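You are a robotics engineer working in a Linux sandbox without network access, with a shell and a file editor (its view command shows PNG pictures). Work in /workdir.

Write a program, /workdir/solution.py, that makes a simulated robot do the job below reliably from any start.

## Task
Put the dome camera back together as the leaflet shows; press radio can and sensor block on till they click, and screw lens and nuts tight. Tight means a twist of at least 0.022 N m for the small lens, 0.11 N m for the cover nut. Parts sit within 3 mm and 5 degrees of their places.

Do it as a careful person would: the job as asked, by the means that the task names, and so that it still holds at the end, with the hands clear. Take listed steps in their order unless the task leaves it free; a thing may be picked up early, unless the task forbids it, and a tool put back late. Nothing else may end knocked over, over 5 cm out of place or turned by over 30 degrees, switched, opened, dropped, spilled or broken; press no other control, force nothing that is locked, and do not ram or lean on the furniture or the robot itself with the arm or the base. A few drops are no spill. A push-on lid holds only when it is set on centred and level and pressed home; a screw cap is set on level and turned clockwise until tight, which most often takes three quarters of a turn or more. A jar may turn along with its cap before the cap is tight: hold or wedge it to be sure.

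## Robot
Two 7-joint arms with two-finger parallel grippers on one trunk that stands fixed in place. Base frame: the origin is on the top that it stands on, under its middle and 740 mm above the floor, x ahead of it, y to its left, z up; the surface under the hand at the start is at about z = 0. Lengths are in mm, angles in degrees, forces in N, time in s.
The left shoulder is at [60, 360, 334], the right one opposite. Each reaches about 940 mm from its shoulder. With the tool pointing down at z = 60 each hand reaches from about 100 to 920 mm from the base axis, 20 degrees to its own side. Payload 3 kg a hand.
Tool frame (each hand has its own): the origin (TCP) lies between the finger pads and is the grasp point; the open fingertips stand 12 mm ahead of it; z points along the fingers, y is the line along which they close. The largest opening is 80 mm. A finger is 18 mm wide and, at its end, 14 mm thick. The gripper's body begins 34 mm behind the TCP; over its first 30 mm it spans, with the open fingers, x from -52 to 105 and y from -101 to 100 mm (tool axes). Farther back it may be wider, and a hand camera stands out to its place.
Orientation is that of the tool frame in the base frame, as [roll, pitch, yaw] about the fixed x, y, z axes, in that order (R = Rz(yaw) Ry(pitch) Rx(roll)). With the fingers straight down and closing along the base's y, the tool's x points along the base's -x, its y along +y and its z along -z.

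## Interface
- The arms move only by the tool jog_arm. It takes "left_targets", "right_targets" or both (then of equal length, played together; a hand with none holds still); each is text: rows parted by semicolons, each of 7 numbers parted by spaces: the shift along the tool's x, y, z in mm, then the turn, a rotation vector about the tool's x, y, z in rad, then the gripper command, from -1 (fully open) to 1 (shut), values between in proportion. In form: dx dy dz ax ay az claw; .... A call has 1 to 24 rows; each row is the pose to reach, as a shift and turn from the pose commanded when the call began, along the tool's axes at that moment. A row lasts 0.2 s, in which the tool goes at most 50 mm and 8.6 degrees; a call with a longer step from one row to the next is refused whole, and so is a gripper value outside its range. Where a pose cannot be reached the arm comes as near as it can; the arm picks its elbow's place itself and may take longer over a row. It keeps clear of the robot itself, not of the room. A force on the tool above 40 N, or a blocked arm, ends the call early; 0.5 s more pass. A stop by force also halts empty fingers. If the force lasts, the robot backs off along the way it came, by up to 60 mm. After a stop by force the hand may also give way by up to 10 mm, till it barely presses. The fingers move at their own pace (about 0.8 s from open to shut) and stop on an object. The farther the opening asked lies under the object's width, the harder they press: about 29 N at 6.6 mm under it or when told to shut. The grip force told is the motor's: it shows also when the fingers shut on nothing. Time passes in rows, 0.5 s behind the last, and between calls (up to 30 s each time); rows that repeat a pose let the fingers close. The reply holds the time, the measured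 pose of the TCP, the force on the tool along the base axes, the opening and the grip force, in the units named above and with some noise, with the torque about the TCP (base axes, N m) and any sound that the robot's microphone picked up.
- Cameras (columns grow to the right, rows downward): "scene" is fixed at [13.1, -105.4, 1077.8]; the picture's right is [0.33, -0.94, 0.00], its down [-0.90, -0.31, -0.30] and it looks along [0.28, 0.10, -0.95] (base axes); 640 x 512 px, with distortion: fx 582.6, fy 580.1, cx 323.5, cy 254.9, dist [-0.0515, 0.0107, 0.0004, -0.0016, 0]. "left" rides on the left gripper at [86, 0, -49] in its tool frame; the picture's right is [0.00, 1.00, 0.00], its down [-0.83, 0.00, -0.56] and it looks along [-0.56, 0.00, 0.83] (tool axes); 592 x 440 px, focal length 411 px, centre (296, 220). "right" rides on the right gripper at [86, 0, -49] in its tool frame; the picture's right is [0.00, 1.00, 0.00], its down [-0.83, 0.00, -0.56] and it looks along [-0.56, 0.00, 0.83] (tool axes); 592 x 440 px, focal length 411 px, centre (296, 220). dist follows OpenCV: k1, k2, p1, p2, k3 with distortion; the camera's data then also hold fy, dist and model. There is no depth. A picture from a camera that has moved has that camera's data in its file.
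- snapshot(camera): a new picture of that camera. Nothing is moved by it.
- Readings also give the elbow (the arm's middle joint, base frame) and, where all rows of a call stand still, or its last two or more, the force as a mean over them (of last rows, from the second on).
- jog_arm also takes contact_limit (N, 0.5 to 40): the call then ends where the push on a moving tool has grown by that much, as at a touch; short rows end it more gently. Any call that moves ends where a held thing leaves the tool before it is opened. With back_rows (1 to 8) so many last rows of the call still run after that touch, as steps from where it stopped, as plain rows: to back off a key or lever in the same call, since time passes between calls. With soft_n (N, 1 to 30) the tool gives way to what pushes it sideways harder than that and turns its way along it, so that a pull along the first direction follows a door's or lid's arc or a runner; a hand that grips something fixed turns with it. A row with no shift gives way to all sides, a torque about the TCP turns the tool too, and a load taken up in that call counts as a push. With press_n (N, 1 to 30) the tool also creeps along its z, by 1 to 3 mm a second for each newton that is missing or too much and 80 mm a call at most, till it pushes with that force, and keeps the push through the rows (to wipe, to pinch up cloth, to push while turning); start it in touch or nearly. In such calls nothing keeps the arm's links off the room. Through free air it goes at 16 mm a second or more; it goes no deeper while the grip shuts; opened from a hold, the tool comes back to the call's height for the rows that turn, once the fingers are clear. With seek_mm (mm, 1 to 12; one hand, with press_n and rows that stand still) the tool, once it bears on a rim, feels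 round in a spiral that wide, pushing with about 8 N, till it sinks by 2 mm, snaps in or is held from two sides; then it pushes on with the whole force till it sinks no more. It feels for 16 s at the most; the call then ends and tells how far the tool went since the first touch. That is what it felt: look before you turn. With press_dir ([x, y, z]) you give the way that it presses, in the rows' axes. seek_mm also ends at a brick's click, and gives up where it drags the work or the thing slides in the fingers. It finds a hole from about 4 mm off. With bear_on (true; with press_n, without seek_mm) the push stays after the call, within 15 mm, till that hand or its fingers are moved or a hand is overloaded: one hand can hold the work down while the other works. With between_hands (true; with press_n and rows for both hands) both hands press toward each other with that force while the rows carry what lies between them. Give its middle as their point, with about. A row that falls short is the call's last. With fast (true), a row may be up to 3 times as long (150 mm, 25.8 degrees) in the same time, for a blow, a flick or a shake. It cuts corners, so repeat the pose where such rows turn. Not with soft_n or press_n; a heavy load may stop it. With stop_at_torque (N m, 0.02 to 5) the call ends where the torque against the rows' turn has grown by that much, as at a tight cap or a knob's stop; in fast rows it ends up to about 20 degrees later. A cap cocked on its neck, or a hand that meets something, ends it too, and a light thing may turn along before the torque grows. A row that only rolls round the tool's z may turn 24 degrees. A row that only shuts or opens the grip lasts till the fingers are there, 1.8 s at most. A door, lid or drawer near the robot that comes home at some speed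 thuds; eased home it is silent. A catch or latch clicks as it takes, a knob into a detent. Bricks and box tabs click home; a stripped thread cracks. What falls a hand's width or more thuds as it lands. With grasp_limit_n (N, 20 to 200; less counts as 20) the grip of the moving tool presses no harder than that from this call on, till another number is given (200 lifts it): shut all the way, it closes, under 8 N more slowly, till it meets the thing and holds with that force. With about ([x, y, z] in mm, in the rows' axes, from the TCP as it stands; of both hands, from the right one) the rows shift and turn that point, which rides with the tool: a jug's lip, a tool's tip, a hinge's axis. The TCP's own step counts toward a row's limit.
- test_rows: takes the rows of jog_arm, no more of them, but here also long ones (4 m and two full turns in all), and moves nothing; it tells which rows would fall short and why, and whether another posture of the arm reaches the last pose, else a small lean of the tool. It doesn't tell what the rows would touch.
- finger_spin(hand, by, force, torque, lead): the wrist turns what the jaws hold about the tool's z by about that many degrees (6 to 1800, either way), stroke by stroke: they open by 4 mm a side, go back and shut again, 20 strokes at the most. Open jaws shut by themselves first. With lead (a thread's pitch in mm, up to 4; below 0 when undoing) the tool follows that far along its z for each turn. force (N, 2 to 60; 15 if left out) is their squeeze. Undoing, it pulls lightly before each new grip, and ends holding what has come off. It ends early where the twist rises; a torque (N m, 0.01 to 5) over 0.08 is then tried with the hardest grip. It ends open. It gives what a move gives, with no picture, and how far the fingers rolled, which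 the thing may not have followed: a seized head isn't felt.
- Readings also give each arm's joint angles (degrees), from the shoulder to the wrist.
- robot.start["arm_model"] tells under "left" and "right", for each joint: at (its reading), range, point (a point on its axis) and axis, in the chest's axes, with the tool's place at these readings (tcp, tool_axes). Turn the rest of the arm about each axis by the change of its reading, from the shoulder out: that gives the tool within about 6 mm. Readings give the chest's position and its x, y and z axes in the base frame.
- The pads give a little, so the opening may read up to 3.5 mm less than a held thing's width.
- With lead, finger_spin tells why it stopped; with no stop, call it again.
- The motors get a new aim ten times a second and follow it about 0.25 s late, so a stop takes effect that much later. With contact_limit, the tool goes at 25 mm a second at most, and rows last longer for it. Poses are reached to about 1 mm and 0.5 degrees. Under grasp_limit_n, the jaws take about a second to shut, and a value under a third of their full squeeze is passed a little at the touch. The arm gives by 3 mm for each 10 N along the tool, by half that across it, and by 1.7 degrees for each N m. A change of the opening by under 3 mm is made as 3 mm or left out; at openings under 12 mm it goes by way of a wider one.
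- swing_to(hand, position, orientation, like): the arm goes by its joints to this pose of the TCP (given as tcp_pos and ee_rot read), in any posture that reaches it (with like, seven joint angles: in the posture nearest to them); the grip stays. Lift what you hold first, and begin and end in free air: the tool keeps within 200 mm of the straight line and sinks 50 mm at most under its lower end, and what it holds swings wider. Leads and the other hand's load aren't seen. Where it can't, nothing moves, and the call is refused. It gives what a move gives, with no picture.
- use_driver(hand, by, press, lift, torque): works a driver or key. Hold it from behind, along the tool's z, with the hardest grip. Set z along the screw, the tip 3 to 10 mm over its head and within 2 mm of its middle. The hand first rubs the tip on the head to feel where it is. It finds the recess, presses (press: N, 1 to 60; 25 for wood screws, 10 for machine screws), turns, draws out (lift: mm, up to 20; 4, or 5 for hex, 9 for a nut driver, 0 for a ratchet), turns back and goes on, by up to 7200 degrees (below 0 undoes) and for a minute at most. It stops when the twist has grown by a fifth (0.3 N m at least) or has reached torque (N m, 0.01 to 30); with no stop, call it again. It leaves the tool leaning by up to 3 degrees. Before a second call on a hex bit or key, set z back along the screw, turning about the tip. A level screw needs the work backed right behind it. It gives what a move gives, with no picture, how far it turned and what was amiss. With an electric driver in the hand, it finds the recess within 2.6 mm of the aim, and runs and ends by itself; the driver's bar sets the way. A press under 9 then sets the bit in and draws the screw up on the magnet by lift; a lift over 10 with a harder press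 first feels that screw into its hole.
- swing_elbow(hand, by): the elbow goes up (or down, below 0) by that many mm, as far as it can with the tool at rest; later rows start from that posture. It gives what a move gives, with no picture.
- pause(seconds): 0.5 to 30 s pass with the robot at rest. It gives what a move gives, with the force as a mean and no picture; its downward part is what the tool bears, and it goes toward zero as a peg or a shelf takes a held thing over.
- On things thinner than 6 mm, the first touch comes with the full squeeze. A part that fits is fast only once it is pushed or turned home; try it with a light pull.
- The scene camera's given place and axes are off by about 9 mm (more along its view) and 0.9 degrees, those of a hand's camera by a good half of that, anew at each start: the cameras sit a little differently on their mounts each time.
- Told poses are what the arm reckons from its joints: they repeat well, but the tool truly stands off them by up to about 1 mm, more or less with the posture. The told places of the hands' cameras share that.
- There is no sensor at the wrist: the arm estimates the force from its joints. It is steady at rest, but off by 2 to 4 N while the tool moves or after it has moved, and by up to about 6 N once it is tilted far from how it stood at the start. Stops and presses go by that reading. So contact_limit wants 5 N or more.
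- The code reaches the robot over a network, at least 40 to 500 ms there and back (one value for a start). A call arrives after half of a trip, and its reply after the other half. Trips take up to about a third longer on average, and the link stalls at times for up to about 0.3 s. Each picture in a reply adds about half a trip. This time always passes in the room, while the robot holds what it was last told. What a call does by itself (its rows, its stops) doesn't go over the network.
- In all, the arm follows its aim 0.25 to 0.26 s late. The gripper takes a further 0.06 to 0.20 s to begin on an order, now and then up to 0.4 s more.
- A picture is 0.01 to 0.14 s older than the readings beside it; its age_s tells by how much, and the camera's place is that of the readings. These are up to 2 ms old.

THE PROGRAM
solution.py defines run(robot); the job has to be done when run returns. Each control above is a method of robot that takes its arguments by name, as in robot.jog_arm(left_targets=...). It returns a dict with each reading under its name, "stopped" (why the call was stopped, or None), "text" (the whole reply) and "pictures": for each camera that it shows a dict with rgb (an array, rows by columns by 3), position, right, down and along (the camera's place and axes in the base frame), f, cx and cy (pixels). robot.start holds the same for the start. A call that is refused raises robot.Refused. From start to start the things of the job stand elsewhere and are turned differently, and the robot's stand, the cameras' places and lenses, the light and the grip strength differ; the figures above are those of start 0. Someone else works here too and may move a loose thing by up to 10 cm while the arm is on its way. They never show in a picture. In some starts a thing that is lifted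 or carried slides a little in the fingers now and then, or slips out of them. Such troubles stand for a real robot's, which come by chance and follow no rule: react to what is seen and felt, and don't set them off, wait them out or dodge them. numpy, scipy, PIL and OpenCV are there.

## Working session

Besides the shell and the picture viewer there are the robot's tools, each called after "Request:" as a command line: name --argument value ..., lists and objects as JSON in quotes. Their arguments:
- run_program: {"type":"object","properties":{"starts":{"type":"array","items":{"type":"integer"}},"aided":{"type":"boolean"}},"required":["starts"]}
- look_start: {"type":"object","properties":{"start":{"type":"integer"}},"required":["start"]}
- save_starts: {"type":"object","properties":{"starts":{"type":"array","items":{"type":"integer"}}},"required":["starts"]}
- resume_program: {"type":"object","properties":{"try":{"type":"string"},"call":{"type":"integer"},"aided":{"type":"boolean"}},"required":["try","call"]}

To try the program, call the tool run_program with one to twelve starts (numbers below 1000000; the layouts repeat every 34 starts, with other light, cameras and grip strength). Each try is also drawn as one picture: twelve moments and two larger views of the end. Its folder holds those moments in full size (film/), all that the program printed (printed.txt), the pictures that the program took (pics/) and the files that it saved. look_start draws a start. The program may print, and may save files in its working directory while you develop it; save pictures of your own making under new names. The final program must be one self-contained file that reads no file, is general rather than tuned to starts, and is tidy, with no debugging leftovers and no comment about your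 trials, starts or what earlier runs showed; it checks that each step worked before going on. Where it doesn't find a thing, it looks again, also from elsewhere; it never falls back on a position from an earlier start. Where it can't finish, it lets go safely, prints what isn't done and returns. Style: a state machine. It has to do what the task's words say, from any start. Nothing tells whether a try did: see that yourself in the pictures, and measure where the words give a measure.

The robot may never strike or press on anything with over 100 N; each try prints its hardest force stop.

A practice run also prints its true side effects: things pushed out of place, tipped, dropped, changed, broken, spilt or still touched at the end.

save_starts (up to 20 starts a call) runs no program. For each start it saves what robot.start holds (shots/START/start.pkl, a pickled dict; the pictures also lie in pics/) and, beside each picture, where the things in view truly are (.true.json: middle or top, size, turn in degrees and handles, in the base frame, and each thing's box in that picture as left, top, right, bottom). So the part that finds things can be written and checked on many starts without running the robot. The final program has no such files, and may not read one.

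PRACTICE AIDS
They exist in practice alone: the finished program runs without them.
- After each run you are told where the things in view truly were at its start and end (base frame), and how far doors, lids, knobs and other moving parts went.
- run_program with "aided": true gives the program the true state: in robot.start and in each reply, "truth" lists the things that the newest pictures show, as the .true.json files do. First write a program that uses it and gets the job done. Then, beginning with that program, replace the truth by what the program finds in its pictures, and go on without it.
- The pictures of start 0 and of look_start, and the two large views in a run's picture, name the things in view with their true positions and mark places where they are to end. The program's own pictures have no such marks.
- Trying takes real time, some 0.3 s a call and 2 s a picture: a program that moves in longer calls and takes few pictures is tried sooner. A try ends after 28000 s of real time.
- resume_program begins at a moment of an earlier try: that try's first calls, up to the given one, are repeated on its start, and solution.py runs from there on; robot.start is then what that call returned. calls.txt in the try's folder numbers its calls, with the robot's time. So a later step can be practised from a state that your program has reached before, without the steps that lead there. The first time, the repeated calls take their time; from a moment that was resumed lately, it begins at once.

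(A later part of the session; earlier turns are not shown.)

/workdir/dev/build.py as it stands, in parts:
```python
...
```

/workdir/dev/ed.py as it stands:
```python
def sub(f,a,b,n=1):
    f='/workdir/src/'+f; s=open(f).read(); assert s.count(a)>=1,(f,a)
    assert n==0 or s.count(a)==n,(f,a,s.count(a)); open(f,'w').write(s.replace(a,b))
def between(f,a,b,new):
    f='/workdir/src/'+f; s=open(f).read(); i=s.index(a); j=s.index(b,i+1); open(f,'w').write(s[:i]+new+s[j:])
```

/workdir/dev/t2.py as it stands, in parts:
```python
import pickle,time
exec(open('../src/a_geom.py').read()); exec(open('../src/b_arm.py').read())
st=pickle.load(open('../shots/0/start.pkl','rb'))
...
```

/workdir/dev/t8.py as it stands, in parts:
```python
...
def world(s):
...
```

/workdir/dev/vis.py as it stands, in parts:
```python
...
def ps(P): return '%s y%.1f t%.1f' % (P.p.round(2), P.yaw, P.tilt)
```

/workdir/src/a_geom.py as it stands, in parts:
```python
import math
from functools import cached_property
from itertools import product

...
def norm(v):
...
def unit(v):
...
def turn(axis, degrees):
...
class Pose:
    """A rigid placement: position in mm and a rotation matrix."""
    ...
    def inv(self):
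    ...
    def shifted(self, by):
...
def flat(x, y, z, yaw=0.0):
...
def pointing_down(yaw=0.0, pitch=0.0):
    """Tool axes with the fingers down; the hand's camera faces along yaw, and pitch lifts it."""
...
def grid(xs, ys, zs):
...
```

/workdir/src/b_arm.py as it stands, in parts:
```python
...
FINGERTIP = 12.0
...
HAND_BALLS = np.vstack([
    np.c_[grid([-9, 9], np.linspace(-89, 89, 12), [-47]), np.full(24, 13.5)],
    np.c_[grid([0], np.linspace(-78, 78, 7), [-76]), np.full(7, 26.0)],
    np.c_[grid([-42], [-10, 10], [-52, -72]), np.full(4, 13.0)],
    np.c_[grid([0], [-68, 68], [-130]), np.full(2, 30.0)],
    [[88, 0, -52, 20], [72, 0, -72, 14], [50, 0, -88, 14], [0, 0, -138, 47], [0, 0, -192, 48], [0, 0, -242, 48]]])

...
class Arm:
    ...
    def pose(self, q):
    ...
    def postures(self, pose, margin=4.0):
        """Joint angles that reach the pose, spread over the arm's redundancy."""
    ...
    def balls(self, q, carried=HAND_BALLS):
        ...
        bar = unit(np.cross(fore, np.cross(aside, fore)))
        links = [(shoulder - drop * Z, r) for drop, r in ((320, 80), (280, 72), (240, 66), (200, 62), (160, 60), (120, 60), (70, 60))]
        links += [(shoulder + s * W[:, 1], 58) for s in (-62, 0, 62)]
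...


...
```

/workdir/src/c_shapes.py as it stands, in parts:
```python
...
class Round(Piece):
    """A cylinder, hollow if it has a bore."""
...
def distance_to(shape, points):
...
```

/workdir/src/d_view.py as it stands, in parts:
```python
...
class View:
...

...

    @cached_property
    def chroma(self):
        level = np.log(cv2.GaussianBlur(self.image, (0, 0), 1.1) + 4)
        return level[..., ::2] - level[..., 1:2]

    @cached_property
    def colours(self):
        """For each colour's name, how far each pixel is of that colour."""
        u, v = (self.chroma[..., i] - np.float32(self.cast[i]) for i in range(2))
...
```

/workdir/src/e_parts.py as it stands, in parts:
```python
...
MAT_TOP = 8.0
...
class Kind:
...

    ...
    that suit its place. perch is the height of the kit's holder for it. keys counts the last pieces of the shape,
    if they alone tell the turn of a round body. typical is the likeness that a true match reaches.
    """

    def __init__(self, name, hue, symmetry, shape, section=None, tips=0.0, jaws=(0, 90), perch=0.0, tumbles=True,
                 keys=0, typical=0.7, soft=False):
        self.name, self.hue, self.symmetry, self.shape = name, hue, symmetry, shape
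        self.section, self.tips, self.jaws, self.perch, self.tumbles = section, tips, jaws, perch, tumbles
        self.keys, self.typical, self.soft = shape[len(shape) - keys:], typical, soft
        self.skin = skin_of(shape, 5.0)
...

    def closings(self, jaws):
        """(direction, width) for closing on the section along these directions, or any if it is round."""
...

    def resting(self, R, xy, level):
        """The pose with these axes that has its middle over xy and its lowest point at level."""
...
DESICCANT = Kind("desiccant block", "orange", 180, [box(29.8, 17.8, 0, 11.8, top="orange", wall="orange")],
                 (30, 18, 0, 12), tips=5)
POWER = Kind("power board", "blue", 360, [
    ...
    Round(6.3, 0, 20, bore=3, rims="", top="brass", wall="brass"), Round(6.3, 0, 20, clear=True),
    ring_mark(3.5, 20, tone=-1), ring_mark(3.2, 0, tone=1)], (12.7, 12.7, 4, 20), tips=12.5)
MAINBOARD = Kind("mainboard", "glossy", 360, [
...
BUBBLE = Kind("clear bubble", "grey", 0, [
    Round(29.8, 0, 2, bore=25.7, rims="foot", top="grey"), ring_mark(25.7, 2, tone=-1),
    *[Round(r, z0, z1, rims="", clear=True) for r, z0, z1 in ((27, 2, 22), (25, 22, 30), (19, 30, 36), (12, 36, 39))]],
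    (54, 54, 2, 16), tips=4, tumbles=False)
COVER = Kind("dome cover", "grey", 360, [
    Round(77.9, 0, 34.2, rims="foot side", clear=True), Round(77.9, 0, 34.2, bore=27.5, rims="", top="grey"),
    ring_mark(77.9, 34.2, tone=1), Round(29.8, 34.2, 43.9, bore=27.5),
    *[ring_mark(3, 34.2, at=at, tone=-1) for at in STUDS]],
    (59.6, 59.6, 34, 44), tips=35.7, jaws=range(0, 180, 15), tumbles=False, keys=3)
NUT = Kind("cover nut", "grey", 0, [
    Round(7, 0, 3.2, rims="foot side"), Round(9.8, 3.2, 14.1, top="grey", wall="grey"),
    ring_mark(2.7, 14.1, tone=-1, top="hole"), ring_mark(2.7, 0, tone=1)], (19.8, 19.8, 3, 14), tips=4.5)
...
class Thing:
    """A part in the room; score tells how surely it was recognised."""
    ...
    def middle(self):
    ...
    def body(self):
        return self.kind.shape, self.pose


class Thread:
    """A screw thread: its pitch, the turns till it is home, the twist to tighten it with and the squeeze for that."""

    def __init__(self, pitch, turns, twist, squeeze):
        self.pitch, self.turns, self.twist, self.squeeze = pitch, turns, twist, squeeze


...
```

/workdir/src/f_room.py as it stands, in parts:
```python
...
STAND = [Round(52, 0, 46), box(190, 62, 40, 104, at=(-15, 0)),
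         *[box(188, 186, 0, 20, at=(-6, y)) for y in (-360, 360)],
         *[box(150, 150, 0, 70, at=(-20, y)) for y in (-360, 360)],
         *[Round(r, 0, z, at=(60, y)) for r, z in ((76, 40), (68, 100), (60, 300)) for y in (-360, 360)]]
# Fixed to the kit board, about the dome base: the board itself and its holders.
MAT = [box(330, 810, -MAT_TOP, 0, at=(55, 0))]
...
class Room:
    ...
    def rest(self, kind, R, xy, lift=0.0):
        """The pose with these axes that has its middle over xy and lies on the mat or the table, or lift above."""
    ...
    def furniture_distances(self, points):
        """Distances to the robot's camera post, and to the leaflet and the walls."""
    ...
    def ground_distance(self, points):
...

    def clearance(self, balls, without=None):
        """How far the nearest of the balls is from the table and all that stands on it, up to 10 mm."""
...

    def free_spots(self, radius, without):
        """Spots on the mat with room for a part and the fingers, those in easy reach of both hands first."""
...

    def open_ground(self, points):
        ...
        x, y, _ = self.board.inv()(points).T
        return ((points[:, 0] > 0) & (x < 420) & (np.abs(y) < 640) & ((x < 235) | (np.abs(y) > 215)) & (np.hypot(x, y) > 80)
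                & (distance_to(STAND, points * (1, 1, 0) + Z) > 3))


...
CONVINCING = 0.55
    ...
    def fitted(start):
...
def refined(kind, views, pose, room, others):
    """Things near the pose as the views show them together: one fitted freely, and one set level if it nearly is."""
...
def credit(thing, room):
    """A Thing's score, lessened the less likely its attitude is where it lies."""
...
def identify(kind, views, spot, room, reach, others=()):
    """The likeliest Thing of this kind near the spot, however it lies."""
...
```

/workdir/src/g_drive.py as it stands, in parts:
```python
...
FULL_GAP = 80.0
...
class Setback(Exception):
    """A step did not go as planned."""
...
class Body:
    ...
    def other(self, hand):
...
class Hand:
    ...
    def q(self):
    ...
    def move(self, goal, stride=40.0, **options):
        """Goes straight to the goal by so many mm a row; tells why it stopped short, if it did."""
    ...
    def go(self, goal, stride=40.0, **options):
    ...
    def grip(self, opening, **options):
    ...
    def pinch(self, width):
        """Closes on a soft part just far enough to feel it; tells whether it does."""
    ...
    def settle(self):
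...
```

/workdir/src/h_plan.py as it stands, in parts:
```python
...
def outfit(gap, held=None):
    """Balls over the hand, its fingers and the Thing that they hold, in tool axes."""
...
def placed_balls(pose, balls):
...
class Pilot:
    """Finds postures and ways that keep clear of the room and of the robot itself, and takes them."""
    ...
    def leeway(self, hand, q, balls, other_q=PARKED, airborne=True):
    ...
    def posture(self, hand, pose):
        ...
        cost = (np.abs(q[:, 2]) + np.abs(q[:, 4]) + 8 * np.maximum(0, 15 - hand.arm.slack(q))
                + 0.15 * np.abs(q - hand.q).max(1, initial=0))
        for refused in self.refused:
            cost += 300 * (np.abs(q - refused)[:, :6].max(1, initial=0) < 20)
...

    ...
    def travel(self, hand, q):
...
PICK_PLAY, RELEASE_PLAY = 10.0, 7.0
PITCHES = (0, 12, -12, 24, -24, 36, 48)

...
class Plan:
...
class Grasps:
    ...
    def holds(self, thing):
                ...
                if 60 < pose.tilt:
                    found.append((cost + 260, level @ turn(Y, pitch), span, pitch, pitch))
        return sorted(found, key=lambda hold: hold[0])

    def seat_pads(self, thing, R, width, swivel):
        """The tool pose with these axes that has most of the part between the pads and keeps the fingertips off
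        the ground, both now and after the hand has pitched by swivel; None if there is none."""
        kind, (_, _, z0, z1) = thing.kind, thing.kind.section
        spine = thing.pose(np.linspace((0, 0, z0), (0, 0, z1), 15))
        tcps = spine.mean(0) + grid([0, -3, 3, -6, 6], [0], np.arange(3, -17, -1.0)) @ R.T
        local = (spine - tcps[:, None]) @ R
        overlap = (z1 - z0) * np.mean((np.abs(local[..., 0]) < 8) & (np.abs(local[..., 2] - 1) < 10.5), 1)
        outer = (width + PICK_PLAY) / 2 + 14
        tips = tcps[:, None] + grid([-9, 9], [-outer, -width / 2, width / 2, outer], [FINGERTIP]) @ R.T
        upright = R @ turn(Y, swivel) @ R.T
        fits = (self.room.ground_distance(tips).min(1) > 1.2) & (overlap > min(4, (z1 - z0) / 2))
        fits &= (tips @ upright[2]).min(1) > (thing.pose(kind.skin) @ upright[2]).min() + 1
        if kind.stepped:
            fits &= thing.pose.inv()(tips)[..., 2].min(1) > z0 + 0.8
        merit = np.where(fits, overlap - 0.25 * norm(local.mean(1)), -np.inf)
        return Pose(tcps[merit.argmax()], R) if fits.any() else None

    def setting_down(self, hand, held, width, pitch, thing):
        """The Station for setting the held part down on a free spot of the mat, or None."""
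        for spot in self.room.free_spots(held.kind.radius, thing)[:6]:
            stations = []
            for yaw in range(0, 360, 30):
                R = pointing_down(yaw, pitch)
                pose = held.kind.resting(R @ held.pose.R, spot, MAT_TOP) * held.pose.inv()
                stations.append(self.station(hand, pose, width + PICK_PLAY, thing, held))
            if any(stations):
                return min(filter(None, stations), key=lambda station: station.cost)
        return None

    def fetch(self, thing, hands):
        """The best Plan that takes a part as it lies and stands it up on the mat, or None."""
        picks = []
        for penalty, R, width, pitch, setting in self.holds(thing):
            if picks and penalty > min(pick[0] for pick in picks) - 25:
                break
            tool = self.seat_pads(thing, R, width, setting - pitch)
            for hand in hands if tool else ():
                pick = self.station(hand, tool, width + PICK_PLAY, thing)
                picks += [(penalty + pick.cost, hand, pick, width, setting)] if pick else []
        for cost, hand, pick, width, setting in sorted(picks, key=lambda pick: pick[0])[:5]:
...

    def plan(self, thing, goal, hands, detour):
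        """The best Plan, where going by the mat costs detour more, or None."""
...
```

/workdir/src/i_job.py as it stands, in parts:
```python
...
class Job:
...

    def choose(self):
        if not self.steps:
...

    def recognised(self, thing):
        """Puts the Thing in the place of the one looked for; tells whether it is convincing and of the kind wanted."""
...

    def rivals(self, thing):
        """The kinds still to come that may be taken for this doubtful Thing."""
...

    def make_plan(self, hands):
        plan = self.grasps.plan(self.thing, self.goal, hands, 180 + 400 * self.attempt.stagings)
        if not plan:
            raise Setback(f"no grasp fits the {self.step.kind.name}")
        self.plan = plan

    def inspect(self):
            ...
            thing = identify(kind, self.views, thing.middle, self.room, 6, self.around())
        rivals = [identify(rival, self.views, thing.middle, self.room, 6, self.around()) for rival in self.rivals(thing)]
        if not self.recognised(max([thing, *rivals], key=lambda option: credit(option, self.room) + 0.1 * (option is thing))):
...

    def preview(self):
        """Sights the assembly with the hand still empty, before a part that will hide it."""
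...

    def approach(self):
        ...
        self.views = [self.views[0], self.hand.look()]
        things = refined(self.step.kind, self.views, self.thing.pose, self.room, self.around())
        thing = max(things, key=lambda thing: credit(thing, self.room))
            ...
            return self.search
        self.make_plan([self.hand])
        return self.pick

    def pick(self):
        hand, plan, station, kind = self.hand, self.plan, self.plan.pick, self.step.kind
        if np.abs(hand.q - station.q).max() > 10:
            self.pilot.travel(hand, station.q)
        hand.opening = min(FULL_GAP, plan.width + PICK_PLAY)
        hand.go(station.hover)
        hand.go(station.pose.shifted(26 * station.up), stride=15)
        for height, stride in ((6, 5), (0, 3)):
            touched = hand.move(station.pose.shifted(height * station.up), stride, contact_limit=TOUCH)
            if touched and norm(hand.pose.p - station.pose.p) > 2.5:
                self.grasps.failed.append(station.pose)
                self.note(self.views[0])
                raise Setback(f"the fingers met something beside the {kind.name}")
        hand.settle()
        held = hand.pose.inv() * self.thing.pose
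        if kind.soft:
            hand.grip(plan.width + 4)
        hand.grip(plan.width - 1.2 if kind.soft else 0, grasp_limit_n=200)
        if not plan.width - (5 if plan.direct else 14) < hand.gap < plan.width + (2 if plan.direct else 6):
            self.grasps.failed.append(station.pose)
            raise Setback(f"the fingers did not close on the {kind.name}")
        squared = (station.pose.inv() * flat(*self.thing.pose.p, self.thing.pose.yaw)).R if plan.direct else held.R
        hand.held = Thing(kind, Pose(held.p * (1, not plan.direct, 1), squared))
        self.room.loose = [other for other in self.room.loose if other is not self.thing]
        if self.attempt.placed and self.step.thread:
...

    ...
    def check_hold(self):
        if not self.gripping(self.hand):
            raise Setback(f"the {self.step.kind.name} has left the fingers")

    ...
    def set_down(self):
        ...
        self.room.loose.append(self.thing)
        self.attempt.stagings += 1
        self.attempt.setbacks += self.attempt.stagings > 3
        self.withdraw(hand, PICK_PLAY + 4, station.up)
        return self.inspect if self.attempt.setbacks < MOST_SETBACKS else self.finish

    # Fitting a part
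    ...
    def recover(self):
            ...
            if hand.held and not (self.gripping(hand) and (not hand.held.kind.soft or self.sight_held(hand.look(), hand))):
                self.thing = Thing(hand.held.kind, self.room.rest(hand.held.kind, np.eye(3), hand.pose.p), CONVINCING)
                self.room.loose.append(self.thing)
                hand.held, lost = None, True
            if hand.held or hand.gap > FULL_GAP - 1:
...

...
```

```bash
cd /workdir/dev; cp -r ../src ../src_old4; cat > e1.py <<'E'
from ed import *
sub('b_arm.py','[[88, 0, -52, 20], [72, 0, -72, 14], [50, 0, -88, 14], [0, 0, -138, 47], [0, 0, -192, 48], [0, 0, -242, 48]]])',
 '[[91, 0, -70, 20], [84, 0, -56, 8], [70, 0, -76, 14], [50, 0, -88, 14],\n     [0, 0, -138, 47], [0, 0, -192, 48], [0, 0, -242, 48]]])')
sub('b_arm.py','links = [(shoulder - drop * Z, r) for drop, r in ((320, 80), (280, 72), (240, 66), (200, 62), (160, 60), (120, 60), (70, 60))]',
 'links = [(shoulder - drop * Z, 60) for drop in (300, 265, 235, 205, 170, 125, 70)]')
sub('e_parts.py','''    if they alone tell the turn of a round body. typical is the likeness that a true match reaches.
''','''    if they alone tell the turn of a round body. typical is the likeness that a true match reaches. A reversible
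    part looks the same upside down.
''')
sub('e_parts.py','keys=0, typical=0.7, soft=False):','keys=0, typical=0.7, soft=False, reversible=False):')
sub('e_parts.py','self.keys, self.typical, self.soft = shape[len(shape) - keys:], typical, soft','self.keys, self.typical, self.soft, self.reversible = shape[len(shape) - keys:], typical, soft, reversible')
sub('e_parts.py','''    def closings(self, jaws):''','''    @cached_property
    def core(self):
        """Points that the pads should cover: along the axis of a round section, throughout a square one."""
        length, width, z0, z1 = self.section
        shares = np.linspace(-1, 1, 6) if self.symmetry and not self.keys else np.zeros(1)
        return grid(shares * (length / 2 - 2), shares * (width / 2 - 2), np.linspace(z0, z1, 12))

    def closings(self, jaws):''')
sub('e_parts.py','(30, 18, 0, 12), tips=5)','(30, 18, 0, 12), tips=5, reversible=True)')
sub('e_parts.py','(12.7, 12.7, 4, 20), tips=12.5)','(12.7, 12.7, 4, 20), tips=12.5, reversible=True)')
sub('e_parts.py','''        return self.kind.shape, self.pose

''','''        return self.kind.shape, self.pose

    def topped(self, toward):
        """Itself, or turned end over end if it looks the same so and its top then points toward that side."""
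        if self.kind.reversible and self.pose.R[:, 2] @ toward < 0:
            return Thing(self.kind, self.pose * Pose(2 * self.kind.middle, turn(X, 180)), self.score)
        return self

''')
sub('f_room.py','(points[:, 0] > 0)','(points[:, 0] > -30)')
sub('f_room.py','''# Fixed to the kit board,''','''# The robot keeps its hands out of these.
KEEP_OUT = [Round(103.5, 0, 400, at=(60, y)) for y in (-360, 360)]
# Fixed to the kit board,''')
sub('h_plan.py','PITCHES = (0, 12, -12, 24, -24, 36, 48)','PITCHES = (0, 12, -12, 24, -24, 36, -35, 46, 54)')
between('h_plan.py','    def seat_pads(self','    def plan(self, thing, goal','''    def seat_pads(self, thing, R, width, swivel):
        """(cost, tool pose) with these axes that has most of the part between the pads and keeps the hand off the
        ground, both now and after it has pitched by swivel; None if there is none."""
        kind, core = thing.kind, thing.pose(thing.kind.core)
        tcps = core.mean(0) + grid(np.arange(-8, 9, 2), [0], np.arange(3, -20, -1)) @ R.T
        local = core @ R - (tcps @ R)[:, None]
        covered = np.mean((np.abs(local[..., 0]) < 8) & (np.abs(local[..., 2] - 1) < 10.5), 1)
        outer = (width + PICK_PLAY) / 2 + 14
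        tips = grid([-9, 9], [-outer, -width / 2, width / 2, outer], [FINGERTIP])
        balls = np.vstack([np.c_[tips, np.full(len(tips), 1.0)], HAND_BALLS])
        centres, up = tcps[:, None] + balls[:, :3] @ R.T, (R @ turn(Y, swivel) @ R.T)[2]
        room = np.minimum.reduce([self.room.ground_distance(centres), distance_to(KEEP_OUT, centres),
                                  centres @ up - (thing.pose(kind.skin) @ up).min()])
        fits = ((room - balls[:, 3]).min(1) > 0.3) & (covered > 0.06)
        if kind.stepped:
            fits &= thing.pose.inv()(centres[:, :len(tips)])[..., 2].min(1) > kind.section[2] + 0.8
        best = np.where(fits, covered - 0.02 * norm(local.mean(1)), -np.inf).argmax()
        return (400 * max(0.0, 0.35 - covered[best]), Pose(tcps[best], R)) if fits.any() else None

    def takings(self, thing, holds, hands, without):
        """(cost, hand, Station, width, pitch for setting down) for the best of these holds that have room."""
        found = []
        for penalty, R, width, pitch, setting in holds:
            if found and penalty > min(taking[0] for taking in found) - 25:
                break
            seated = self.seat_pads(thing, R, width, setting - pitch)
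            for hand in hands if seated else ():
                pick = self.station(hand, seated[1], width + PICK_PLAY, without)
                found += [(penalty + seated[0] + pick.cost, hand, pick, width, setting)] if pick else []
        return sorted(found, key=lambda taking: taking[0])

    def setting_down(self, hand, held, width, pitch, thing):
        """The Station for setting the held part down on a free spot of the mat, or None.

        A part that comes to lie there has to leave room for standing it up.
        """
        for spot in self.room.free_spots(held.kind.radius, thing):
            poses = [held.kind.resting(pointing_down(yaw, pitch) @ held.pose.R, spot, MAT_TOP) * held.pose.inv()
                     for yaw in range(0, 360, 30)]
            stations = filter(None, (self.station(hand, pose, width + PICK_PLAY, thing, held) for pose in poses))
            for station in sorted(stations, key=lambda station: station.cost)[:5]:
                laid = Thing(held.kind, station.pose * held.pose)
                righting = [hold for hold in self.holds(laid) if hold[0] < RIGHTING] if 60 < laid.pose.tilt < 135 else None
                if righting is None or self.takings(laid, righting, self.pilot.body.hands, thing):
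                    return station
        return None

    def fetch(self, thing, hands):
        """The best Plan that takes a part as it lies and stands it up on the mat, or None."""
        for cost, hand, pick, width, setting in self.takings(thing, self.holds(thing), hands, thing)[:5]:
            put = self.setting_down(hand, Thing(thing.kind, pick.pose.inv() * thing.pose), width, setting, thing)
            if put:
                return Plan(cost + put.cost, hand, width, pick, put, False, setting)
        return None

''')
sub('h_plan.py','found.append((cost + 260, level','found.append((cost + RIGHTING, level')
sub('h_plan.py','PITCHES = (0,','# What it costs to leave a fallen part lying, and so to take it once more.\nRIGHTING = 260.0\nPITCHES = (0,')
sub('h_plan.py','''                + 0.15 * np.abs(q - hand.q).max(1, initial=0))
''','''                + 0.15 * np.abs(q - hand.q).max(1, initial=0) + 300 * (np.abs(q[:, 0]) > 120))
''')
# job
sub('i_job.py','''        if not plan:
            raise Setback(f"no grasp fits the {self.step.kind.name}")''','''        if not plan:
            self.doubt()
            raise Setback(f"no grasp fits the {self.step.kind.name}")''')
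between('i_job.py','    def recognised(self','    def rivals(self','''    def doubt(self):
        """Forgets the part looked for, and trusts less what is seen there."""
        self.room.loose = [other for other in self.room.loose if other is not self.thing]
        self.doubted.append((self.step.kind, self.thing.middle[:2]))

    def recognised(self, thing):
        """Puts the Thing in the place of the one looked for; tells whether it is convincing and of the kind wanted."""
        real = thing.score >= CONVINCING and all(
            norm(thing.middle - other.middle) > 9 or other.kind.radius > 1.5 * thing.kind.radius for other in self.room.fitted)
        if real and thing.kind is self.step.kind:
            self.room.loose = [other for other in self.room.loose if other is not self.thing] + [thing]
            self.thing = thing
            return True
        self.doubt()
        self.room.loose += [thing] * real
        return False

''')
sub('i_job.py','''        rivals = [identify(''','''        thing = thing.topped(2 * Z + (self.thing.pose.R[:, 2] if self.attempt.stagings else unit((spot - self.room.board.p) * X)))
        rivals = [identify(''')
between('i_job.py','    def pick(self','        squared = ','''    def pick(self):
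        hand, plan, station, kind = self.hand, self.plan, self.plan.pick, self.step.kind
        self.grasps.failed.append(station.pose)
        if np.abs(hand.q - station.q).max() > 10:
            self.pilot.travel(hand, station.q)
        hand.opening = min(FULL_GAP, plan.width + PICK_PLAY)
        hand.go(station.hover)
        hand.go(station.pose.shifted(26 * station.up), stride=15)
        for height, stride in ((6, 5), (0, 2)):
            touched = hand.move(station.pose.shifted(height * station.up), stride, contact_limit=TOUCH)
            if touched and norm(hand.pose.p - station.pose.p) > (2.5 if plan.direct else 3.5):
                self.note(self.views[0])
                raise Setback(f"the fingers met something beside the {kind.name}")
        hand.settle()
        held = hand.pose.inv() * self.thing.pose
        if kind.soft:
            closed = hand.pinch(kind.section[0] if plan.width < kind.section[0] + 6 else plan.width)
        else:
            hand.grip(0, grasp_limit_n=200)
            closed = plan.width - (5 if plan.direct else 14) < hand.gap < plan.width + (2 if plan.direct else 6)
        if not closed:
            raise Setback(f"the fingers did not close on the {kind.name}")
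        self.grasps.failed.pop()
''')
sub('i_job.py','''                self.thing = Thing(hand.held.kind, self.room.rest(hand.held.kind, np.eye(3), hand.pose.p), CONVINCING)
                self.room.loose.append(self.thing)
''','''                self.thing = Thing(hand.held.kind, self.room.rest(hand.held.kind, np.eye(3), hand.pose.p), CONVINCING)
                self.room.loose.append(self.thing)
''')
E
python3 e1.py; python3 build.py; (python3 t8.py $(seq 0 16) > /tmp/a.txt &  python3 t8.py $(seq 17 33) > /tmp/b.txt; wait); cat /tmp/a.txt /tmp/b.txt
```

```text
0 10  r34 (desic r t23 c127) (power r t10 c19) r36 r44 (brass l t0 c34) r30 l60 r152 l65 l23 l49 r24 r22 l40 l140 - -
1 10  l26 (desic r t0 c32) l43 l34 r179 l207 l32 l27 l28 l94 l93 l156 l20 l21 (dome  r t0 c17) (cover l t0 c111) - -
2 14  l59 (desic l t24 c34) (power r t0 c45) (brass r t90 c63) r42 l228 r32 l65 l69 r32 l20 l52 l20 l22 r222 l21 - -
3 12  r32 r30 (power r t0 c60) r40 r39 (brass l t0 c29) r29 r22 r166 l22 l21 r45 r22 r20 l32 (cover l t0 c75) - -
4 7  l32 (desic l t36 c19) r49 r40 (brass r t0 c43) r180 r31 l25 l89 l21 l20 l45 l22 l20 r42 l21 - -
5 6  l29 r44 (power l t11 c63) r100 r48 r197 r39 l77 l25 l20 l15 l40 l17 l19 l23 (cover l t41 c24) - -
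6 9  l39 (desic r t0 c50) (power l t11 c24) (brass l t90 c134) r54 l205 l70 l25 l48 l24 l23 l47 l24 l29 r100 (cover l t0 c55) - -
7 12  l76 l145 (power r t0 c46) l36 (brass l t0 c37) (brass r t0 c51) r30 l26 l47 l24 l25 l51 r23 r22 r37 (cover r t0 c51) - -
8 15  l32 (desic r t0 c151) (power r t0 c17) (brass l t0 c40) (brass r t0 c44) (brass l t0 c27) r31 l27 r71 l22 l21 l49 l21 l22 l35 (cover r t0 c35) - -
9 6  l32 l27 (power r t13 c18) r38 r105 r141 r32 l27 l77 l22 l21 r48 l20 r22 l26 l21 - -
10 10  r33 (desic r t0 c67) (power r t15 c59) r38 r35 (brass l t0 c35) r30 r23 l160 (small r t0 c26) l26 r46 r22 r20 l32 l126 - -
11 15  r30 l233 (power r t0 c61) (brass r t90 c23) r35 (brass r t0 c50) r30 r23 r34 l22 l22 (lens  l t25 c95) r21 r19 r48 (cover l t0 c124) - -
12 10  l53 r130 (power l t0 c55) (brass l t0 c79) r46 r141 r34 l66 r60 l23 l20 l45 l22 l19 l46 l20 - -
13 8  l33 l82 (power r t0 c146) r138 l50 r139 r30 r24 l33 l24 l23 l48 r22 r22 r44 l198 - -
14 7  l35 l253 r67 l40 l50 (brass r t0 c36) l69 l28 l104 l23 l28 l48 l29 l27 r87 l85 - -
15 11  l31 r35 (power r t10 c25) r38 (brass l t0 c64) r138 r30 l23 l29 r26 l20 l46 l18 l23 r31 (cover l t0 c43) - -
16 14  l34 (desic r t0 c31) (power l t0 c92) (brass l t0 c85) - - r37 l30 - l27 l21 l47 l24 l23 r44 l33 (cover l t20 c22) (cover r t0 c37)
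17 15  l34 (desic r t0 c80) (power r t15 c86) (brass l t0 c175) l94 l227 r150 l27 l31 l24 l48 r189 l20 l19 (dome  l t0 c33) (cover l t90 c103) - -
18 10  l34 [desiccant block NONE [166. 324.   6.] t0] (power r t0 c32) l43 r38 r56 r30 l25 r34 l23 l20 l46 r23 r22 l36 l22 - -
19 10  l33 (desic l t0 c55) (power r t12 c19) r41 (brass l t90 c40) r215 r33 (senso r t0 c106) l32 l23 l20 l45 l23 l18 r25 l19 - -
20 11  l33 r74 (power l t12 c28) (brass r t0 c48) (brass r t0 c58) r142 r32 l65 l141 l23 l19 l44 l23 l19 l30 l112 - -
21 11  r30 (desic l t0 c97) (power r t13 c99) r39 r34 r198 r30 r61 r34 l24 l24 l50 r21 r19 l38 (cover l t19 c26) - -
22 6  l32 (desic r t0 c26) r83 l39 r42 r180 r32 l24 l32 r30 l20 r90 l22 l20 r115 l119 - -
23 8  l74 (desic r t90 c158) (power r t17 c17) l35 (brass r t90 c51) r157 r31 l24 l75 r32 l24 l49 l25 r21 r85 l31 - -
24 17  r32 (desic l t0 c56) r195 r40 r36 - r30 r23 l52 r49 l29 l54 r20 l29 r38 (cover r t0 c107) [cover nut NONE [123. -10.   7.] t0] -
25 9  l31 l104 l171 l145 r137 l206 l33 l25 l129 l38 l94 l49 r152 l20 (dome  r t0 c19) (cover r t0 c56) - -
26 11  l26 (desic l t90 c135) (power r t15 c32) l37 l35 l202 l32 l19 (radio l t0 c83) l18 l86 l43 l17 l15 (dome  r t0 c29) (cover r t0 c57) - -
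27 7  l32 r33 (power r t13 c35) l40 r40 r234 r31 l24 l71 r31 l20 r48 l23 r22 l29 l109 - -
28 8  l32 r52 (power r t9 c31) r41 r120 r242 r34 l25 l73 l82 l22 (lens  l t33 c58) l25 r23 r101 l21 - -
29 10  r29 (desic l t0 c123) (power r t10 c13) r39 l48 (brass r t0 c52) r30 r21 l152 l23 l24 l49 r20 r18 r47 l23 - -
30 26  l32 (desic r t0 c53) (power l t17 c109) (brass r t0 c66) l223 (brass r t0 c31) r155 l20 l71 l20 l45 l115 l20 l20 r213 (cover l t0 c122) - -
31 12  l31 [desiccant block NONE [174. 299.   6.] t0] (power r t10 c86) (brass r t90 c145) r46 r164 r31 l27 l75 l21 l19 l44 l23 r22 r83 (cover r t0 c38) - -
32 13  l32 (desic l t19 c152) r111 l40 l85 l234 l34 l99 l28 l22 l94 l42 l18 l19 (dome  r t0 c19) (cover r t0 c95) - -
33 8  r32 r53 (power r t13 c27) r138 r35 (brass l t0 c23) r30 l34 r139 l25 l24 r47 r24 r21 l31 (cover r t20 c40) - -
```

```bash
cd /workdir/dev; cat > t40.py <<'E'
from t8 import *
s=int(sys.argv[1]); K=globals()[sys.argv[2]]
body,room=world(s); P=Pilot(body,room); G=Grasps(P)
ths=sorted([t for t in room.loose if t.kind is K],key=lambda t:min(norm(t.middle[:2])-20,np.hypot(t.middle[0]-60,abs(t.middle[1])-360)))
th=ths[0]; print(room.board.p,ps(th.pose)); print([(t.kind.name,t.middle.round()) for t in room.loose if norm(t.middle-th.middle)<170])
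if K is NUT: room.loose=ths; room.fitted.append(Thing(COVER,room.board*flat(0,0,13.8))); room.fitted.append(Thing(BUBBLE,room.board*flat(0,0,43)))
n=0
for pen,R,w,pitch,setting in G.holds(th):
    st=G.seat_pads(th,R,w,setting-pitch)
    if not st: continue
    B=placed_balls(st[1],outfit(w+10)); cl=room.clearance(B,th)
    k=int(np.argmin([room.clearance(b[None],th) for b in B])) if cl<0.2 else -1
    o=[]
    if cl>0.2:
      for h in body.hands:
        q=h.arm.postures(st[1]); lw=P.leeway(h,q,HAND_BALLS,airborne=False) if len(q) else None
        o.append((len(q),lw is not None and lw[lw.min(1).argmax()].round(), bool(G.station(h,st[1],w+10,th))))
    if cl>-6: print(round(pen),pitch,R[:,2].round(2),round(st[0]),st[1].p.round(),'cl %.1f'%cl,k,o); n+=1
    if n>28: break
E
python3 t40.py 31 DESICCANT; python3 t40.py 18 DESICCANT;  python3 t40.py 24 NUT
```

```text
[300. -55.   8.] [174. 299.   0.] y-7.0 t0.0
[('power board', array([167., 238.,  14.])), ('desiccant block', array([174., 299.,   6.])), ('brass spacer', array([175., 147.,   6.])), ('brass spacer', array([235., 272.,  18.]))]
29 -24 [-0.4   0.05 -0.91] 68 [182. 298.  19.] cl -0.2 54 []
55 46 [-0.71  0.09 -0.69] 46 [182. 298.  16.] cl -5.1 31 []
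135 46 [-0.7  -0.16 -0.69] 53 [182. 301.  17.] cl -0.5 50 []
[300.  -5.   8.] [166. 324.   0.] y-97.0 t0.0
[('power board', array([159., 231.,   6.])), ('desiccant block', array([166., 324.,   6.])), ('brass spacer', array([250., 261.,  18.]))]
[250.  -5.   8.] [123. -10.   0.] y-154.0 t0.0
[('desiccant block', array([ 121., -113.,    6.])), ('brass spacer', array([149., 151.,  18.])), ('brass spacer', array([255.,  94.,  18.])), ('infrared ring', array([ 195., -140.,   18.])), ('cover nut', array([123., -10.,   7.]))]
14 -12 [-0.14  0.16 -0.98] 40 [122.  -9.  23.] cl -2.4 12 []
14 12 [-0.14  0.16 -0.98] 40 [122.  -9.  23.] cl -2.9 39 []
29 -24 [-0.18  0.37 -0.91] 40 [122.  -9.  25.] cl -5.9 12 []
29 -24 [-0.27  0.31 -0.91] 40 [122.  -9.  25.] cl -5.7 12 []
29 24 [-0.18  0.37 -0.91] 40 [122.  -9.  25.] cl -5.9 11 []
29 24 [-0.27  0.31 -0.91] 40 [122.  -9.  25.] cl -5.7 9 []
56 0 [-0.05  0.24 -0.97] 7 [124. -13.  21.] cl -3.9 37 []
85 -24 [ 0.02  0.46 -0.89] 7 [119. -10.  23.] cl -4.9 34 []
85 -24 [-0.1   0.45 -0.89] 7 [119. -11.  23.] cl -4.5 33 []
98 -35 [-0.07  0.6  -0.79] 40 [120. -13.  24.] cl 0.6 -1 [(28, array([  2., 264.,  92.,  68., 152.]), False), (36, array([  2., 204.,  98., 247.,  68.]), False)]
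98 -35 [-0.23  0.56 -0.79] 40 [121. -14.  24.] cl -1.6 15 []
98 -35 [-0.16 -0.59 -0.79] 40 [121.  -7.  24.] cl -1.4 3 []
99 36 [-0.08  0.61 -0.78] 7 [120. -13.  23.] cl -0.8 9 []
99 36 [-0.24  0.57 -0.78] 7 [121. -13.  23.] cl -3.0 8 []
99 36 [-0.17 -0.6  -0.78] 7 [121.  -7.  23.] cl -2.5 3 []
111 46 [ 0.03  0.74 -0.67] 73 [120. -15.  24.] cl -4.1 9 []
```

```bash
cd /workdir/dev; cat > e2.py <<'E'
from ed import *
between('f_room.py','    def clearance(self','    def free_spots','''    def distances(self, points, without=None):
        """How far each point is from the table and all that stands on it; beyond 45 mm, only roughly."""
        cloud = points.reshape(-1, 3)
        bodies = [(STAND[2:], Pose())] + [
            thing.body for thing in self.fitted + self.loose
            if thing is not without and norm(cloud - thing.middle).min() < thing.kind.radius + thing.kind.height / 2 + 45]
        return np.min([*self.furniture_distances(points), self.ground_distance(points),
                       *(distance_to(shape, pose.inv()(points)) for shape, pose in bodies)], 0)

    def clearance(self, balls, without=None):
        return (self.distances(balls[:, :3], without) - balls[:, 3]).min()

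    def imagined(self, fitted=(), gone=None):
        """The room as it would be with more parts fitted, or without a loose one."""
        room = copy(self)
        room.fitted, room.loose = [*self.fitted, *fitted], [thing for thing in self.loose if thing is not gone]
        return room

''')
sub('a_geom.py','import math\n','import math\nfrom copy import copy\n')
between('h_plan.py','    def seat_pads(self','    def takings(self','''    def seat_pads(self, thing, R, width, swivel, without):
        """(cost, tool pose) with these axes that has most of the part between the pads and leaves the hand room,
        also over the ground once it has pitched by swivel; None if there is none."""
        kind, core = thing.kind, thing.pose(thing.kind.core)
        tcps = core.mean(0) + grid(np.arange(-8, 13, 2), [0], np.arange(3, -20, -1)) @ R.T
        tcps = np.vstack([tcps, tcps - grid([20], [0], [0]) @ R.T])[:len(tcps)]
        local = core @ R - (tcps @ R)[:, None]
        covered = np.mean((np.abs(local[..., 0]) < 8) & (np.abs(local[..., 2] - 1) < 10.5), 1)
        merit = covered - 0.02 * norm(local.mean(1))
        outer = (width + PICK_PLAY) / 2 + 14
        tips = grid([-9, 9], [-outer, -width / 2, width / 2, outer], [FINGERTIP])
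        balls = np.vstack([np.c_[tips, np.full(len(tips), 1.0)], outfit(width + PICK_PLAY)])
        centres, up = tcps[:, None] + balls[:, :3] @ R.T, (R @ turn(Y, swivel) @ R.T)[2]
        room = np.minimum(distance_to(KEEP_OUT, centres), centres @ up - (thing.pose(kind.skin) @ up).min()) - balls[:, 3]
        fits = (room.min(1) > 0.3) & (covered > 0.04)
        if kind.stepped:
            fits &= thing.pose.inv()(centres[:, :len(tips)])[..., 2].min(1) > kind.section[2] + 0.8
        if fits.any():
            near = self.room.distances(centres[fits].mean(0), without) - balls[:, 3] < 18
            fits[fits] = (self.room.distances(centres[fits][:, near], without) - balls[near, 3]).min(1) > 0.3
        best = np.where(fits, merit, -np.inf).argmax()
        return (400 * max(0.0, 0.35 - covered[best]), Pose(tcps[best], R)) if fits.any() else None

''')
sub('h_plan.py','''        tcps = core.mean(0) + grid(np.arange(-8, 13, 2), [0], np.arange(3, -20, -1)) @ R.T
        tcps = np.vstack([tcps, tcps - grid([20], [0], [0]) @ R.T])[:len(tcps)]
''','''        tcps = core.mean(0) + grid(np.arange(-12, 13, 2), [0], np.arange(3, -20, -1)) @ R.T
''')
sub('h_plan.py','self.seat_pads(thing, R, width, setting - pitch)','self.seat_pads(thing, R, width, setting - pitch, without)')
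sub('h_plan.py','PITCHES = (0, 12, -12, 24, -24, 36, -35, 46, 54)','PITCHES = (0, 12, -12, 24, -24, -30, 36, -35, 46, 54)')
E
python3 e2.py; python3 build.py; sed -i 's/setting-pitch)/setting-pitch,th)/' t40.py; time python3 t40.py 31 DESICCANT; time python3 t40.py 18 DESICCANT;  time python3 t40.py 24 NUT
```

```text
[300. -55.   8.] [174. 299.   0.] y-7.0 t0.0
[('power board', array([167., 238.,  14.])), ('desiccant block', array([174., 299.,   6.])), ('brass spacer', array([175., 147.,   6.])), ('brass spacer', array([235., 272.,  18.]))]
36 -30 [-0.5   0.06 -0.87] 29 [178. 299.  17.] cl 2.6 -1 [(7, array([191., 179.,  37., 391.,   8.]), False), (23, array([164., 204.,  94.,   8., 260.]), True)]
42 -35 [-0.57  0.07 -0.82] 123 [172. 299.  24.] cl 0.7 -1 [(0, False, False), (23, array([183., 207.,  95.,   7., 261.]), True)]
85 -24 [-0.38  0.27 -0.89] 121 [179. 294.  23.] cl 2.9 -1 [(9, array([178., 200.,  56., 340.,  10.]), False), (28, array([161., 214.,  90.,  10., 244.]), True)]
116 -30 [-0.45  0.23 -0.87] 119 [172. 300.  22.] cl 2.0 -1 [(6, array([177., 190.,  44., 355.,   5.]), False), (28, array([165., 222.,  92.,   5., 251.]), True)]
[300.  -5.   8.] [166. 324.   0.] y-97.0 t0.0
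[('power board', array([159., 231.,   6.])), ('desiccant block', array([166., 324.,   6.])), ('brass spacer', array([250., 261.,  18.]))]
[250.  -5.   8.] [123. -10.   0.] y-154.0 t0.0
[('desiccant block', array([ 121., -113.,    6.])), ('brass spacer', array([149., 151.,  18.])), ('brass spacer', array([255.,  94.,  18.])), ('infrared ring', array([ 195., -140.,   18.])), ('cover nut', array([123., -10.,   7.]))]
92 -30 [-0.03  0.54 -0.84] 107 [122. -16.  24.] cl 0.9 -1 [(28, array([  1., 266.,  98.,  75., 144.]), False), (43, array([  1., 142.,   3., 260.,  49.]), False)]
92 -30 [-0.17  0.51 -0.84] 7 [120. -12.  23.] cl 0.7 -1 [(27, array([  1., 250.,  95.,  98., 144.]), False), (39, array([  1., 166.,   2., 244.,  68.]), False)]
98 -35 [-0.07  0.6  -0.79] 40 [120. -13.  24.] cl 0.6 -1 [(28, array([  2., 264.,  92.,  68., 152.]), False), (36, array([  2., 204.,  98., 247.,  68.]), False)]
98 -35 [-0.23  0.56 -0.79] 73 [120. -13.  26.] cl 0.6 -1 [(28, array([  5., 171.,  79.,  92., 149.]), True), (37, array([  4., 203.,  99., 235.,  81.]), True)]
99 36 [-0.08  0.61 -0.78] 73 [119. -11.  24.] cl 0.4 -1 [(28, array([  5., 264.,  86.,  67., 188.]), False), (38, array([  5., 194.,  98., 234.,  67.]), False)]
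real	0m2.789s
user	0m2.883s
sys	0m0.059s

real	0m2.599s
user	0m2.763s
sys	0m0.040s

real	0m8.204s
user	0m8.031s
sys	0m0.376s
```

```bash
cd /workdir/dev; cat > t41.py <<'E'
from t8 import *
body,room=world(18); P=Pilot(body,room); G=Grasps(P)
th=[t for t in room.loose if t.kind is DESICCANT][0]
fine=th.pose(grid(np.linspace(-15,15,7),np.linspace(-8.75,8.75,36),np.linspace(0.25,11.75,24)))
for yaw0,ps_ in ((-7,(-24,-27,-30,-33)),(173,(46,48,50,52))):
 for skew in (-20,-12,-6,0):
  o=''
  for pitch in ps_:
    best=(0,)
    for y in (yaw0,yaw0+180):
      R=pointing_down(y+skew,pitch); B=outfit(40+abs(skew)*0.27)
      tips=grid([-9,9],[-34,-15,15,34],[12]); B=np.vstack([np.c_[tips,np.ones(8)],B])
      tcps=th.middle+grid(np.arange(-20,21,1),[0],np.arange(0,-26,-1))@R.T
      c=tcps[:,None]+B[:,:3]@R.T
      ok=(np.minimum(distance_to(KEEP_OUT,c),room.distances(c,th))-B[:,3]).min(1)>0.3
      if ok.any():
        l=fine@R-(tcps[ok]@R)[:,None]; cov=((np.abs(l[...,0])<9)&(l[...,2]<12)).mean(1)*18*12
        best=max(best,(round(cov.max()),*((tcps[ok][cov.argmax()]-th.middle)@R).round()[[0,2]].tolist()))
    o+=f' {pitch}:{best}'
  print(skew,o)
E
python3 t41.py
```

```text
-20  -24:(0,) -27:(0,) -30:(0, 5.0, -25.0) -33:(0, -1.0, -25.0)
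-12  -24:(0,) -27:(0, 8.0, -25.0) -30:(0, 3.0, -25.0) -33:(0, -2.0, -25.0)
-6  -24:(0,) -27:(0, 9.0, -25.0) -30:(0, 4.0, -25.0) -33:(0,)
0  -24:(0,) -27:(0,) -30:(0, 6.0, -25.0) -33:(0,)
-20  46:(0,) 48:(0,) 50:(0,) 52:(0, 11.0, -25.0)
-12  46:(0,) 48:(0,) 50:(0,) 52:(0, 8.0, -25.0)
-6  46:(0,) 48:(0,) 50:(0, 1.0, -24.0) 52:(1, 7.0, -22.0)
0  46:(0,) 48:(0,) 50:(0, -1.0, -24.0) 52:(3, 5.0, -21.0)
```

```bash
cd /workdir/dev; cat > e3.py <<'E'
from ed import *
between('i_job.py','    def choose(self','    def preview(self','''    def fetching_cost(self, thing, **changes):
        """What it would cost to take the Thing in a room with these changes."""
        plan = Grasps(Pilot(self.body, self.room.imagined(**changes))).fetch(thing, self.body.hands)
        return plan.cost if plan else np.inf

    def hemmed_in(self):
        """A part for a later step that will be hard to take once the next one is fitted, or None."""
        fitted = Thing(self.step.kind, self.goal)
        near = [thing for thing in self.room.loose if thing.kind is not fitted.kind and thing.score > 0.7
                and norm(thing.middle - fitted.middle) < 2 * fitted.kind.radius and self.attempt.setbacks < 3]
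        return next((thing for thing in near if self.fetching_cost(thing, fitted=[fitted]) > self.fetching_cost(thing) + 120), None)

    def choose(self):
        if not self.steps:
            return self.finish
        if not self.candidates():
            return self.search
        self.thing = self.hemmed_in() or self.candidates()[0]
        return self.inspect

    @property
    def wanted(self):
        """Whether the part in hand is the one to fit now, rather than one to get out of the way."""
        return self.thing.kind is self.step.kind

    def doubt(self):
        """Forgets the part looked for, and trusts less what is seen there."""
        self.room.loose = [other for other in self.room.loose if other is not self.thing]
        self.doubted.append((self.thing.kind, self.thing.middle[:2]))

    def recognised(self, thing):
        """Puts the Thing in the place of the one looked for; tells whether it is convincing and of that kind."""
        real = thing.score >= CONVINCING and all(
            norm(thing.middle - other.middle) > 9 or other.kind.radius > 1.5 * thing.kind.radius for other in self.room.fitted)
        if real and thing.kind is self.thing.kind:
            self.room.loose = [other for other in self.room.loose if other is not self.thing] + [thing]
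            self.thing = thing
            return True
        self.doubt()
        self.room.loose += [thing] * real
        return False

    def rivals(self, thing):
        """The kinds still to come that may be taken for this doubtful Thing."""
        kinds = dict.fromkeys(step.kind for step in self.steps if thing.score < 0.9 and step.kind is not thing.kind)
        return [kind for kind in kinds if kind.hue == thing.kind.hue and 0.75 < kind.radius / thing.kind.radius < 1.33]

    def planned(self, hands):
        """Plans how to take the part; tells whether there is a way."""
        detour = 180 + 400 * self.attempt.stagings
        plan = self.grasps.plan(self.thing, self.goal, hands, detour) if self.wanted else self.grasps.fetch(self.thing, hands)
        self.plan = plan or self.plan
        return bool(plan)

    def inspect(self):
        kind, spot = self.thing.kind, self.thing.middle
        look = self.look_at(spot, 165 + 1.1 * kind.radius, pitches=(22, 34, 10, 48, 0, -12)) or self.look_at(spot, 280)
        if not look:
            self.doubt()
            raise Setback(f"no hand can look at the {kind.name}")
        hand, view = look
        self.views = [view]
        thing = identify(kind, self.views, spot, self.room, 14, self.around())
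        if thing.score > 0.7 * CONVINCING and (thing.pose.tilt > 0.1 or thing.score < 0.8):
            yaw = Pose(R=view.tool.R @ pointing_down()).yaw
            look = self.look_at(thing.middle, 165 + 1.1 * kind.radius, [hand], pitches=(0, 10, -12, 22),
                                yaws=[yaw + change for change in (60, -60, 90, -90, 35, -35, 130, -130)])
            self.views += [look[1]] if look else []
            thing = identify(kind, self.views, thing.middle, self.room, 6, self.around())
        outward = unit((spot - self.room.board.p) * X)
        thing = thing.topped(2 * Z + (self.thing.pose.R[:, 2] if self.attempt.stagings else outward))
        rivals = [identify(rival, self.views, thing.middle, self.room, 6, self.around()) for rival in self.rivals(thing)]
        if not self.recognised(max([thing, *rivals], key=lambda option: credit(option, self.room) + 0.1 * (option is thing))):
            return self.search
        if not self.planned(self.body.hands):
            return self.unblock
        return self.preview if kind is COVER and self.plan.direct else self.approach

    def unblock(self):
        """Turns to a neighbour that keeps the hand from the part, if there is one."""
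        thing = self.thing
        near = [other for other in self.room.loose if other is not thing and norm(other.middle - thing.middle) < 140]
        for other in sorted(near, key=lambda other: norm(other.middle - thing.middle)):
            if self.attempt.setbacks < MOST_SETBACKS - 2 and self.fetching_cost(thing, gone=other) < np.inf:
                self.attempt.setbacks += 1
                self.thing = other
                return self.inspect
        self.doubt()
        raise Setback(f"no grasp fits the {thing.kind.name}")

''')
sub('i_job.py','things = refined(self.step.kind, self.views','things = refined(self.thing.kind, self.views')
sub('i_job.py','''        self.make_plan([self.hand])
        return self.pick
''','''        return self.pick if self.planned([self.hand]) or self.planned(self.body.hands) else self.unblock
''')
sub('i_job.py','self.hand, self.plan, self.plan.pick, self.step.kind','self.hand, self.plan, self.plan.pick, self.thing.kind')
sub('i_job.py','f"the {self.step.kind.name} has left the fingers"','f"the {self.thing.kind.name} has left the fingers"')
sub('i_job.py','''        self.attempt.stagings += 1
        self.attempt.setbacks += self.attempt.stagings > 3
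        self.withdraw(hand, PICK_PLAY + 4, station.up)
        return self.inspect if self.attempt.setbacks < MOST_SETBACKS else self.finish
''','''        self.attempt.stagings += self.wanted
        self.attempt.setbacks += self.attempt.stagings > 3 or not self.wanted
        self.withdraw(hand, PICK_PLAY + 4, station.up)
        return self.finish if self.attempt.setbacks >= MOST_SETBACKS else self.inspect if self.wanted else self.choose
''')
E
python3 e3.py; python3 build.py; grep -n "pinch" -A8 ../src/g_drive.py | head -12;  (python3 t8.py $(seq 0 16) > /tmp/a.txt &  python3 t8.py $(seq 17 33) > /tmp/b.txt; wait); cat /tmp/a.txt /tmp/b.txt | grep -o "^[0-9]* [0-9]*\|\[[^]]*\][^]]*\]\|([a-z ]* t[0-9]* c[12][0-9][0-9])" | tr '\n' ' '
```

```text
123:    def pinch(self, width):
124-        """Closes on a soft part just far enough to feel it; tells whether it does."""
125-        for squeeze in np.arange(1.3, 3.4, 0.3):
126-            self.grip(width + 4)
127-            self.grip(width - squeeze, grasp_limit_n=200)
128-            if self.read("gripper_force") > 0.6 and abs(self.gap - self.opening) < 0.8:
129-                return True
130-        return False
131-
0 13 (desic r t23 c104) Traceback (most recent call last):
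  File "/workdir/dev/t8.py", line 38, in <module>
    p=G.plan(th[0],goal,body.hands,180)
  File "<string>", line 312, in plan
  File "<string>", line 301, in fetch
  File "<string>", line 277, in takings
  File "<string>", line 267, in seat_pads
  File "<string>", line 61, in distances
    return umr_minimum(a, axis, None, out, keepdims, initial, where)
ValueError: zero-size array to reduction operation minimum which has no identity
Traceback (most recent call last):
  File "/workdir/dev/t8.py", line 38, in <module>
    p=G.plan(th[0],goal,body.hands,180)
  File "<string>", line 312, in plan
  File "<string>", line 301, in fetch
  File "<string>", line 277, in takings
  File "<string>", line 267, in seat_pads
  File "<string>", line 61, in distances
ValueError: zero-size array to reduction operation minimum which has no identity
```

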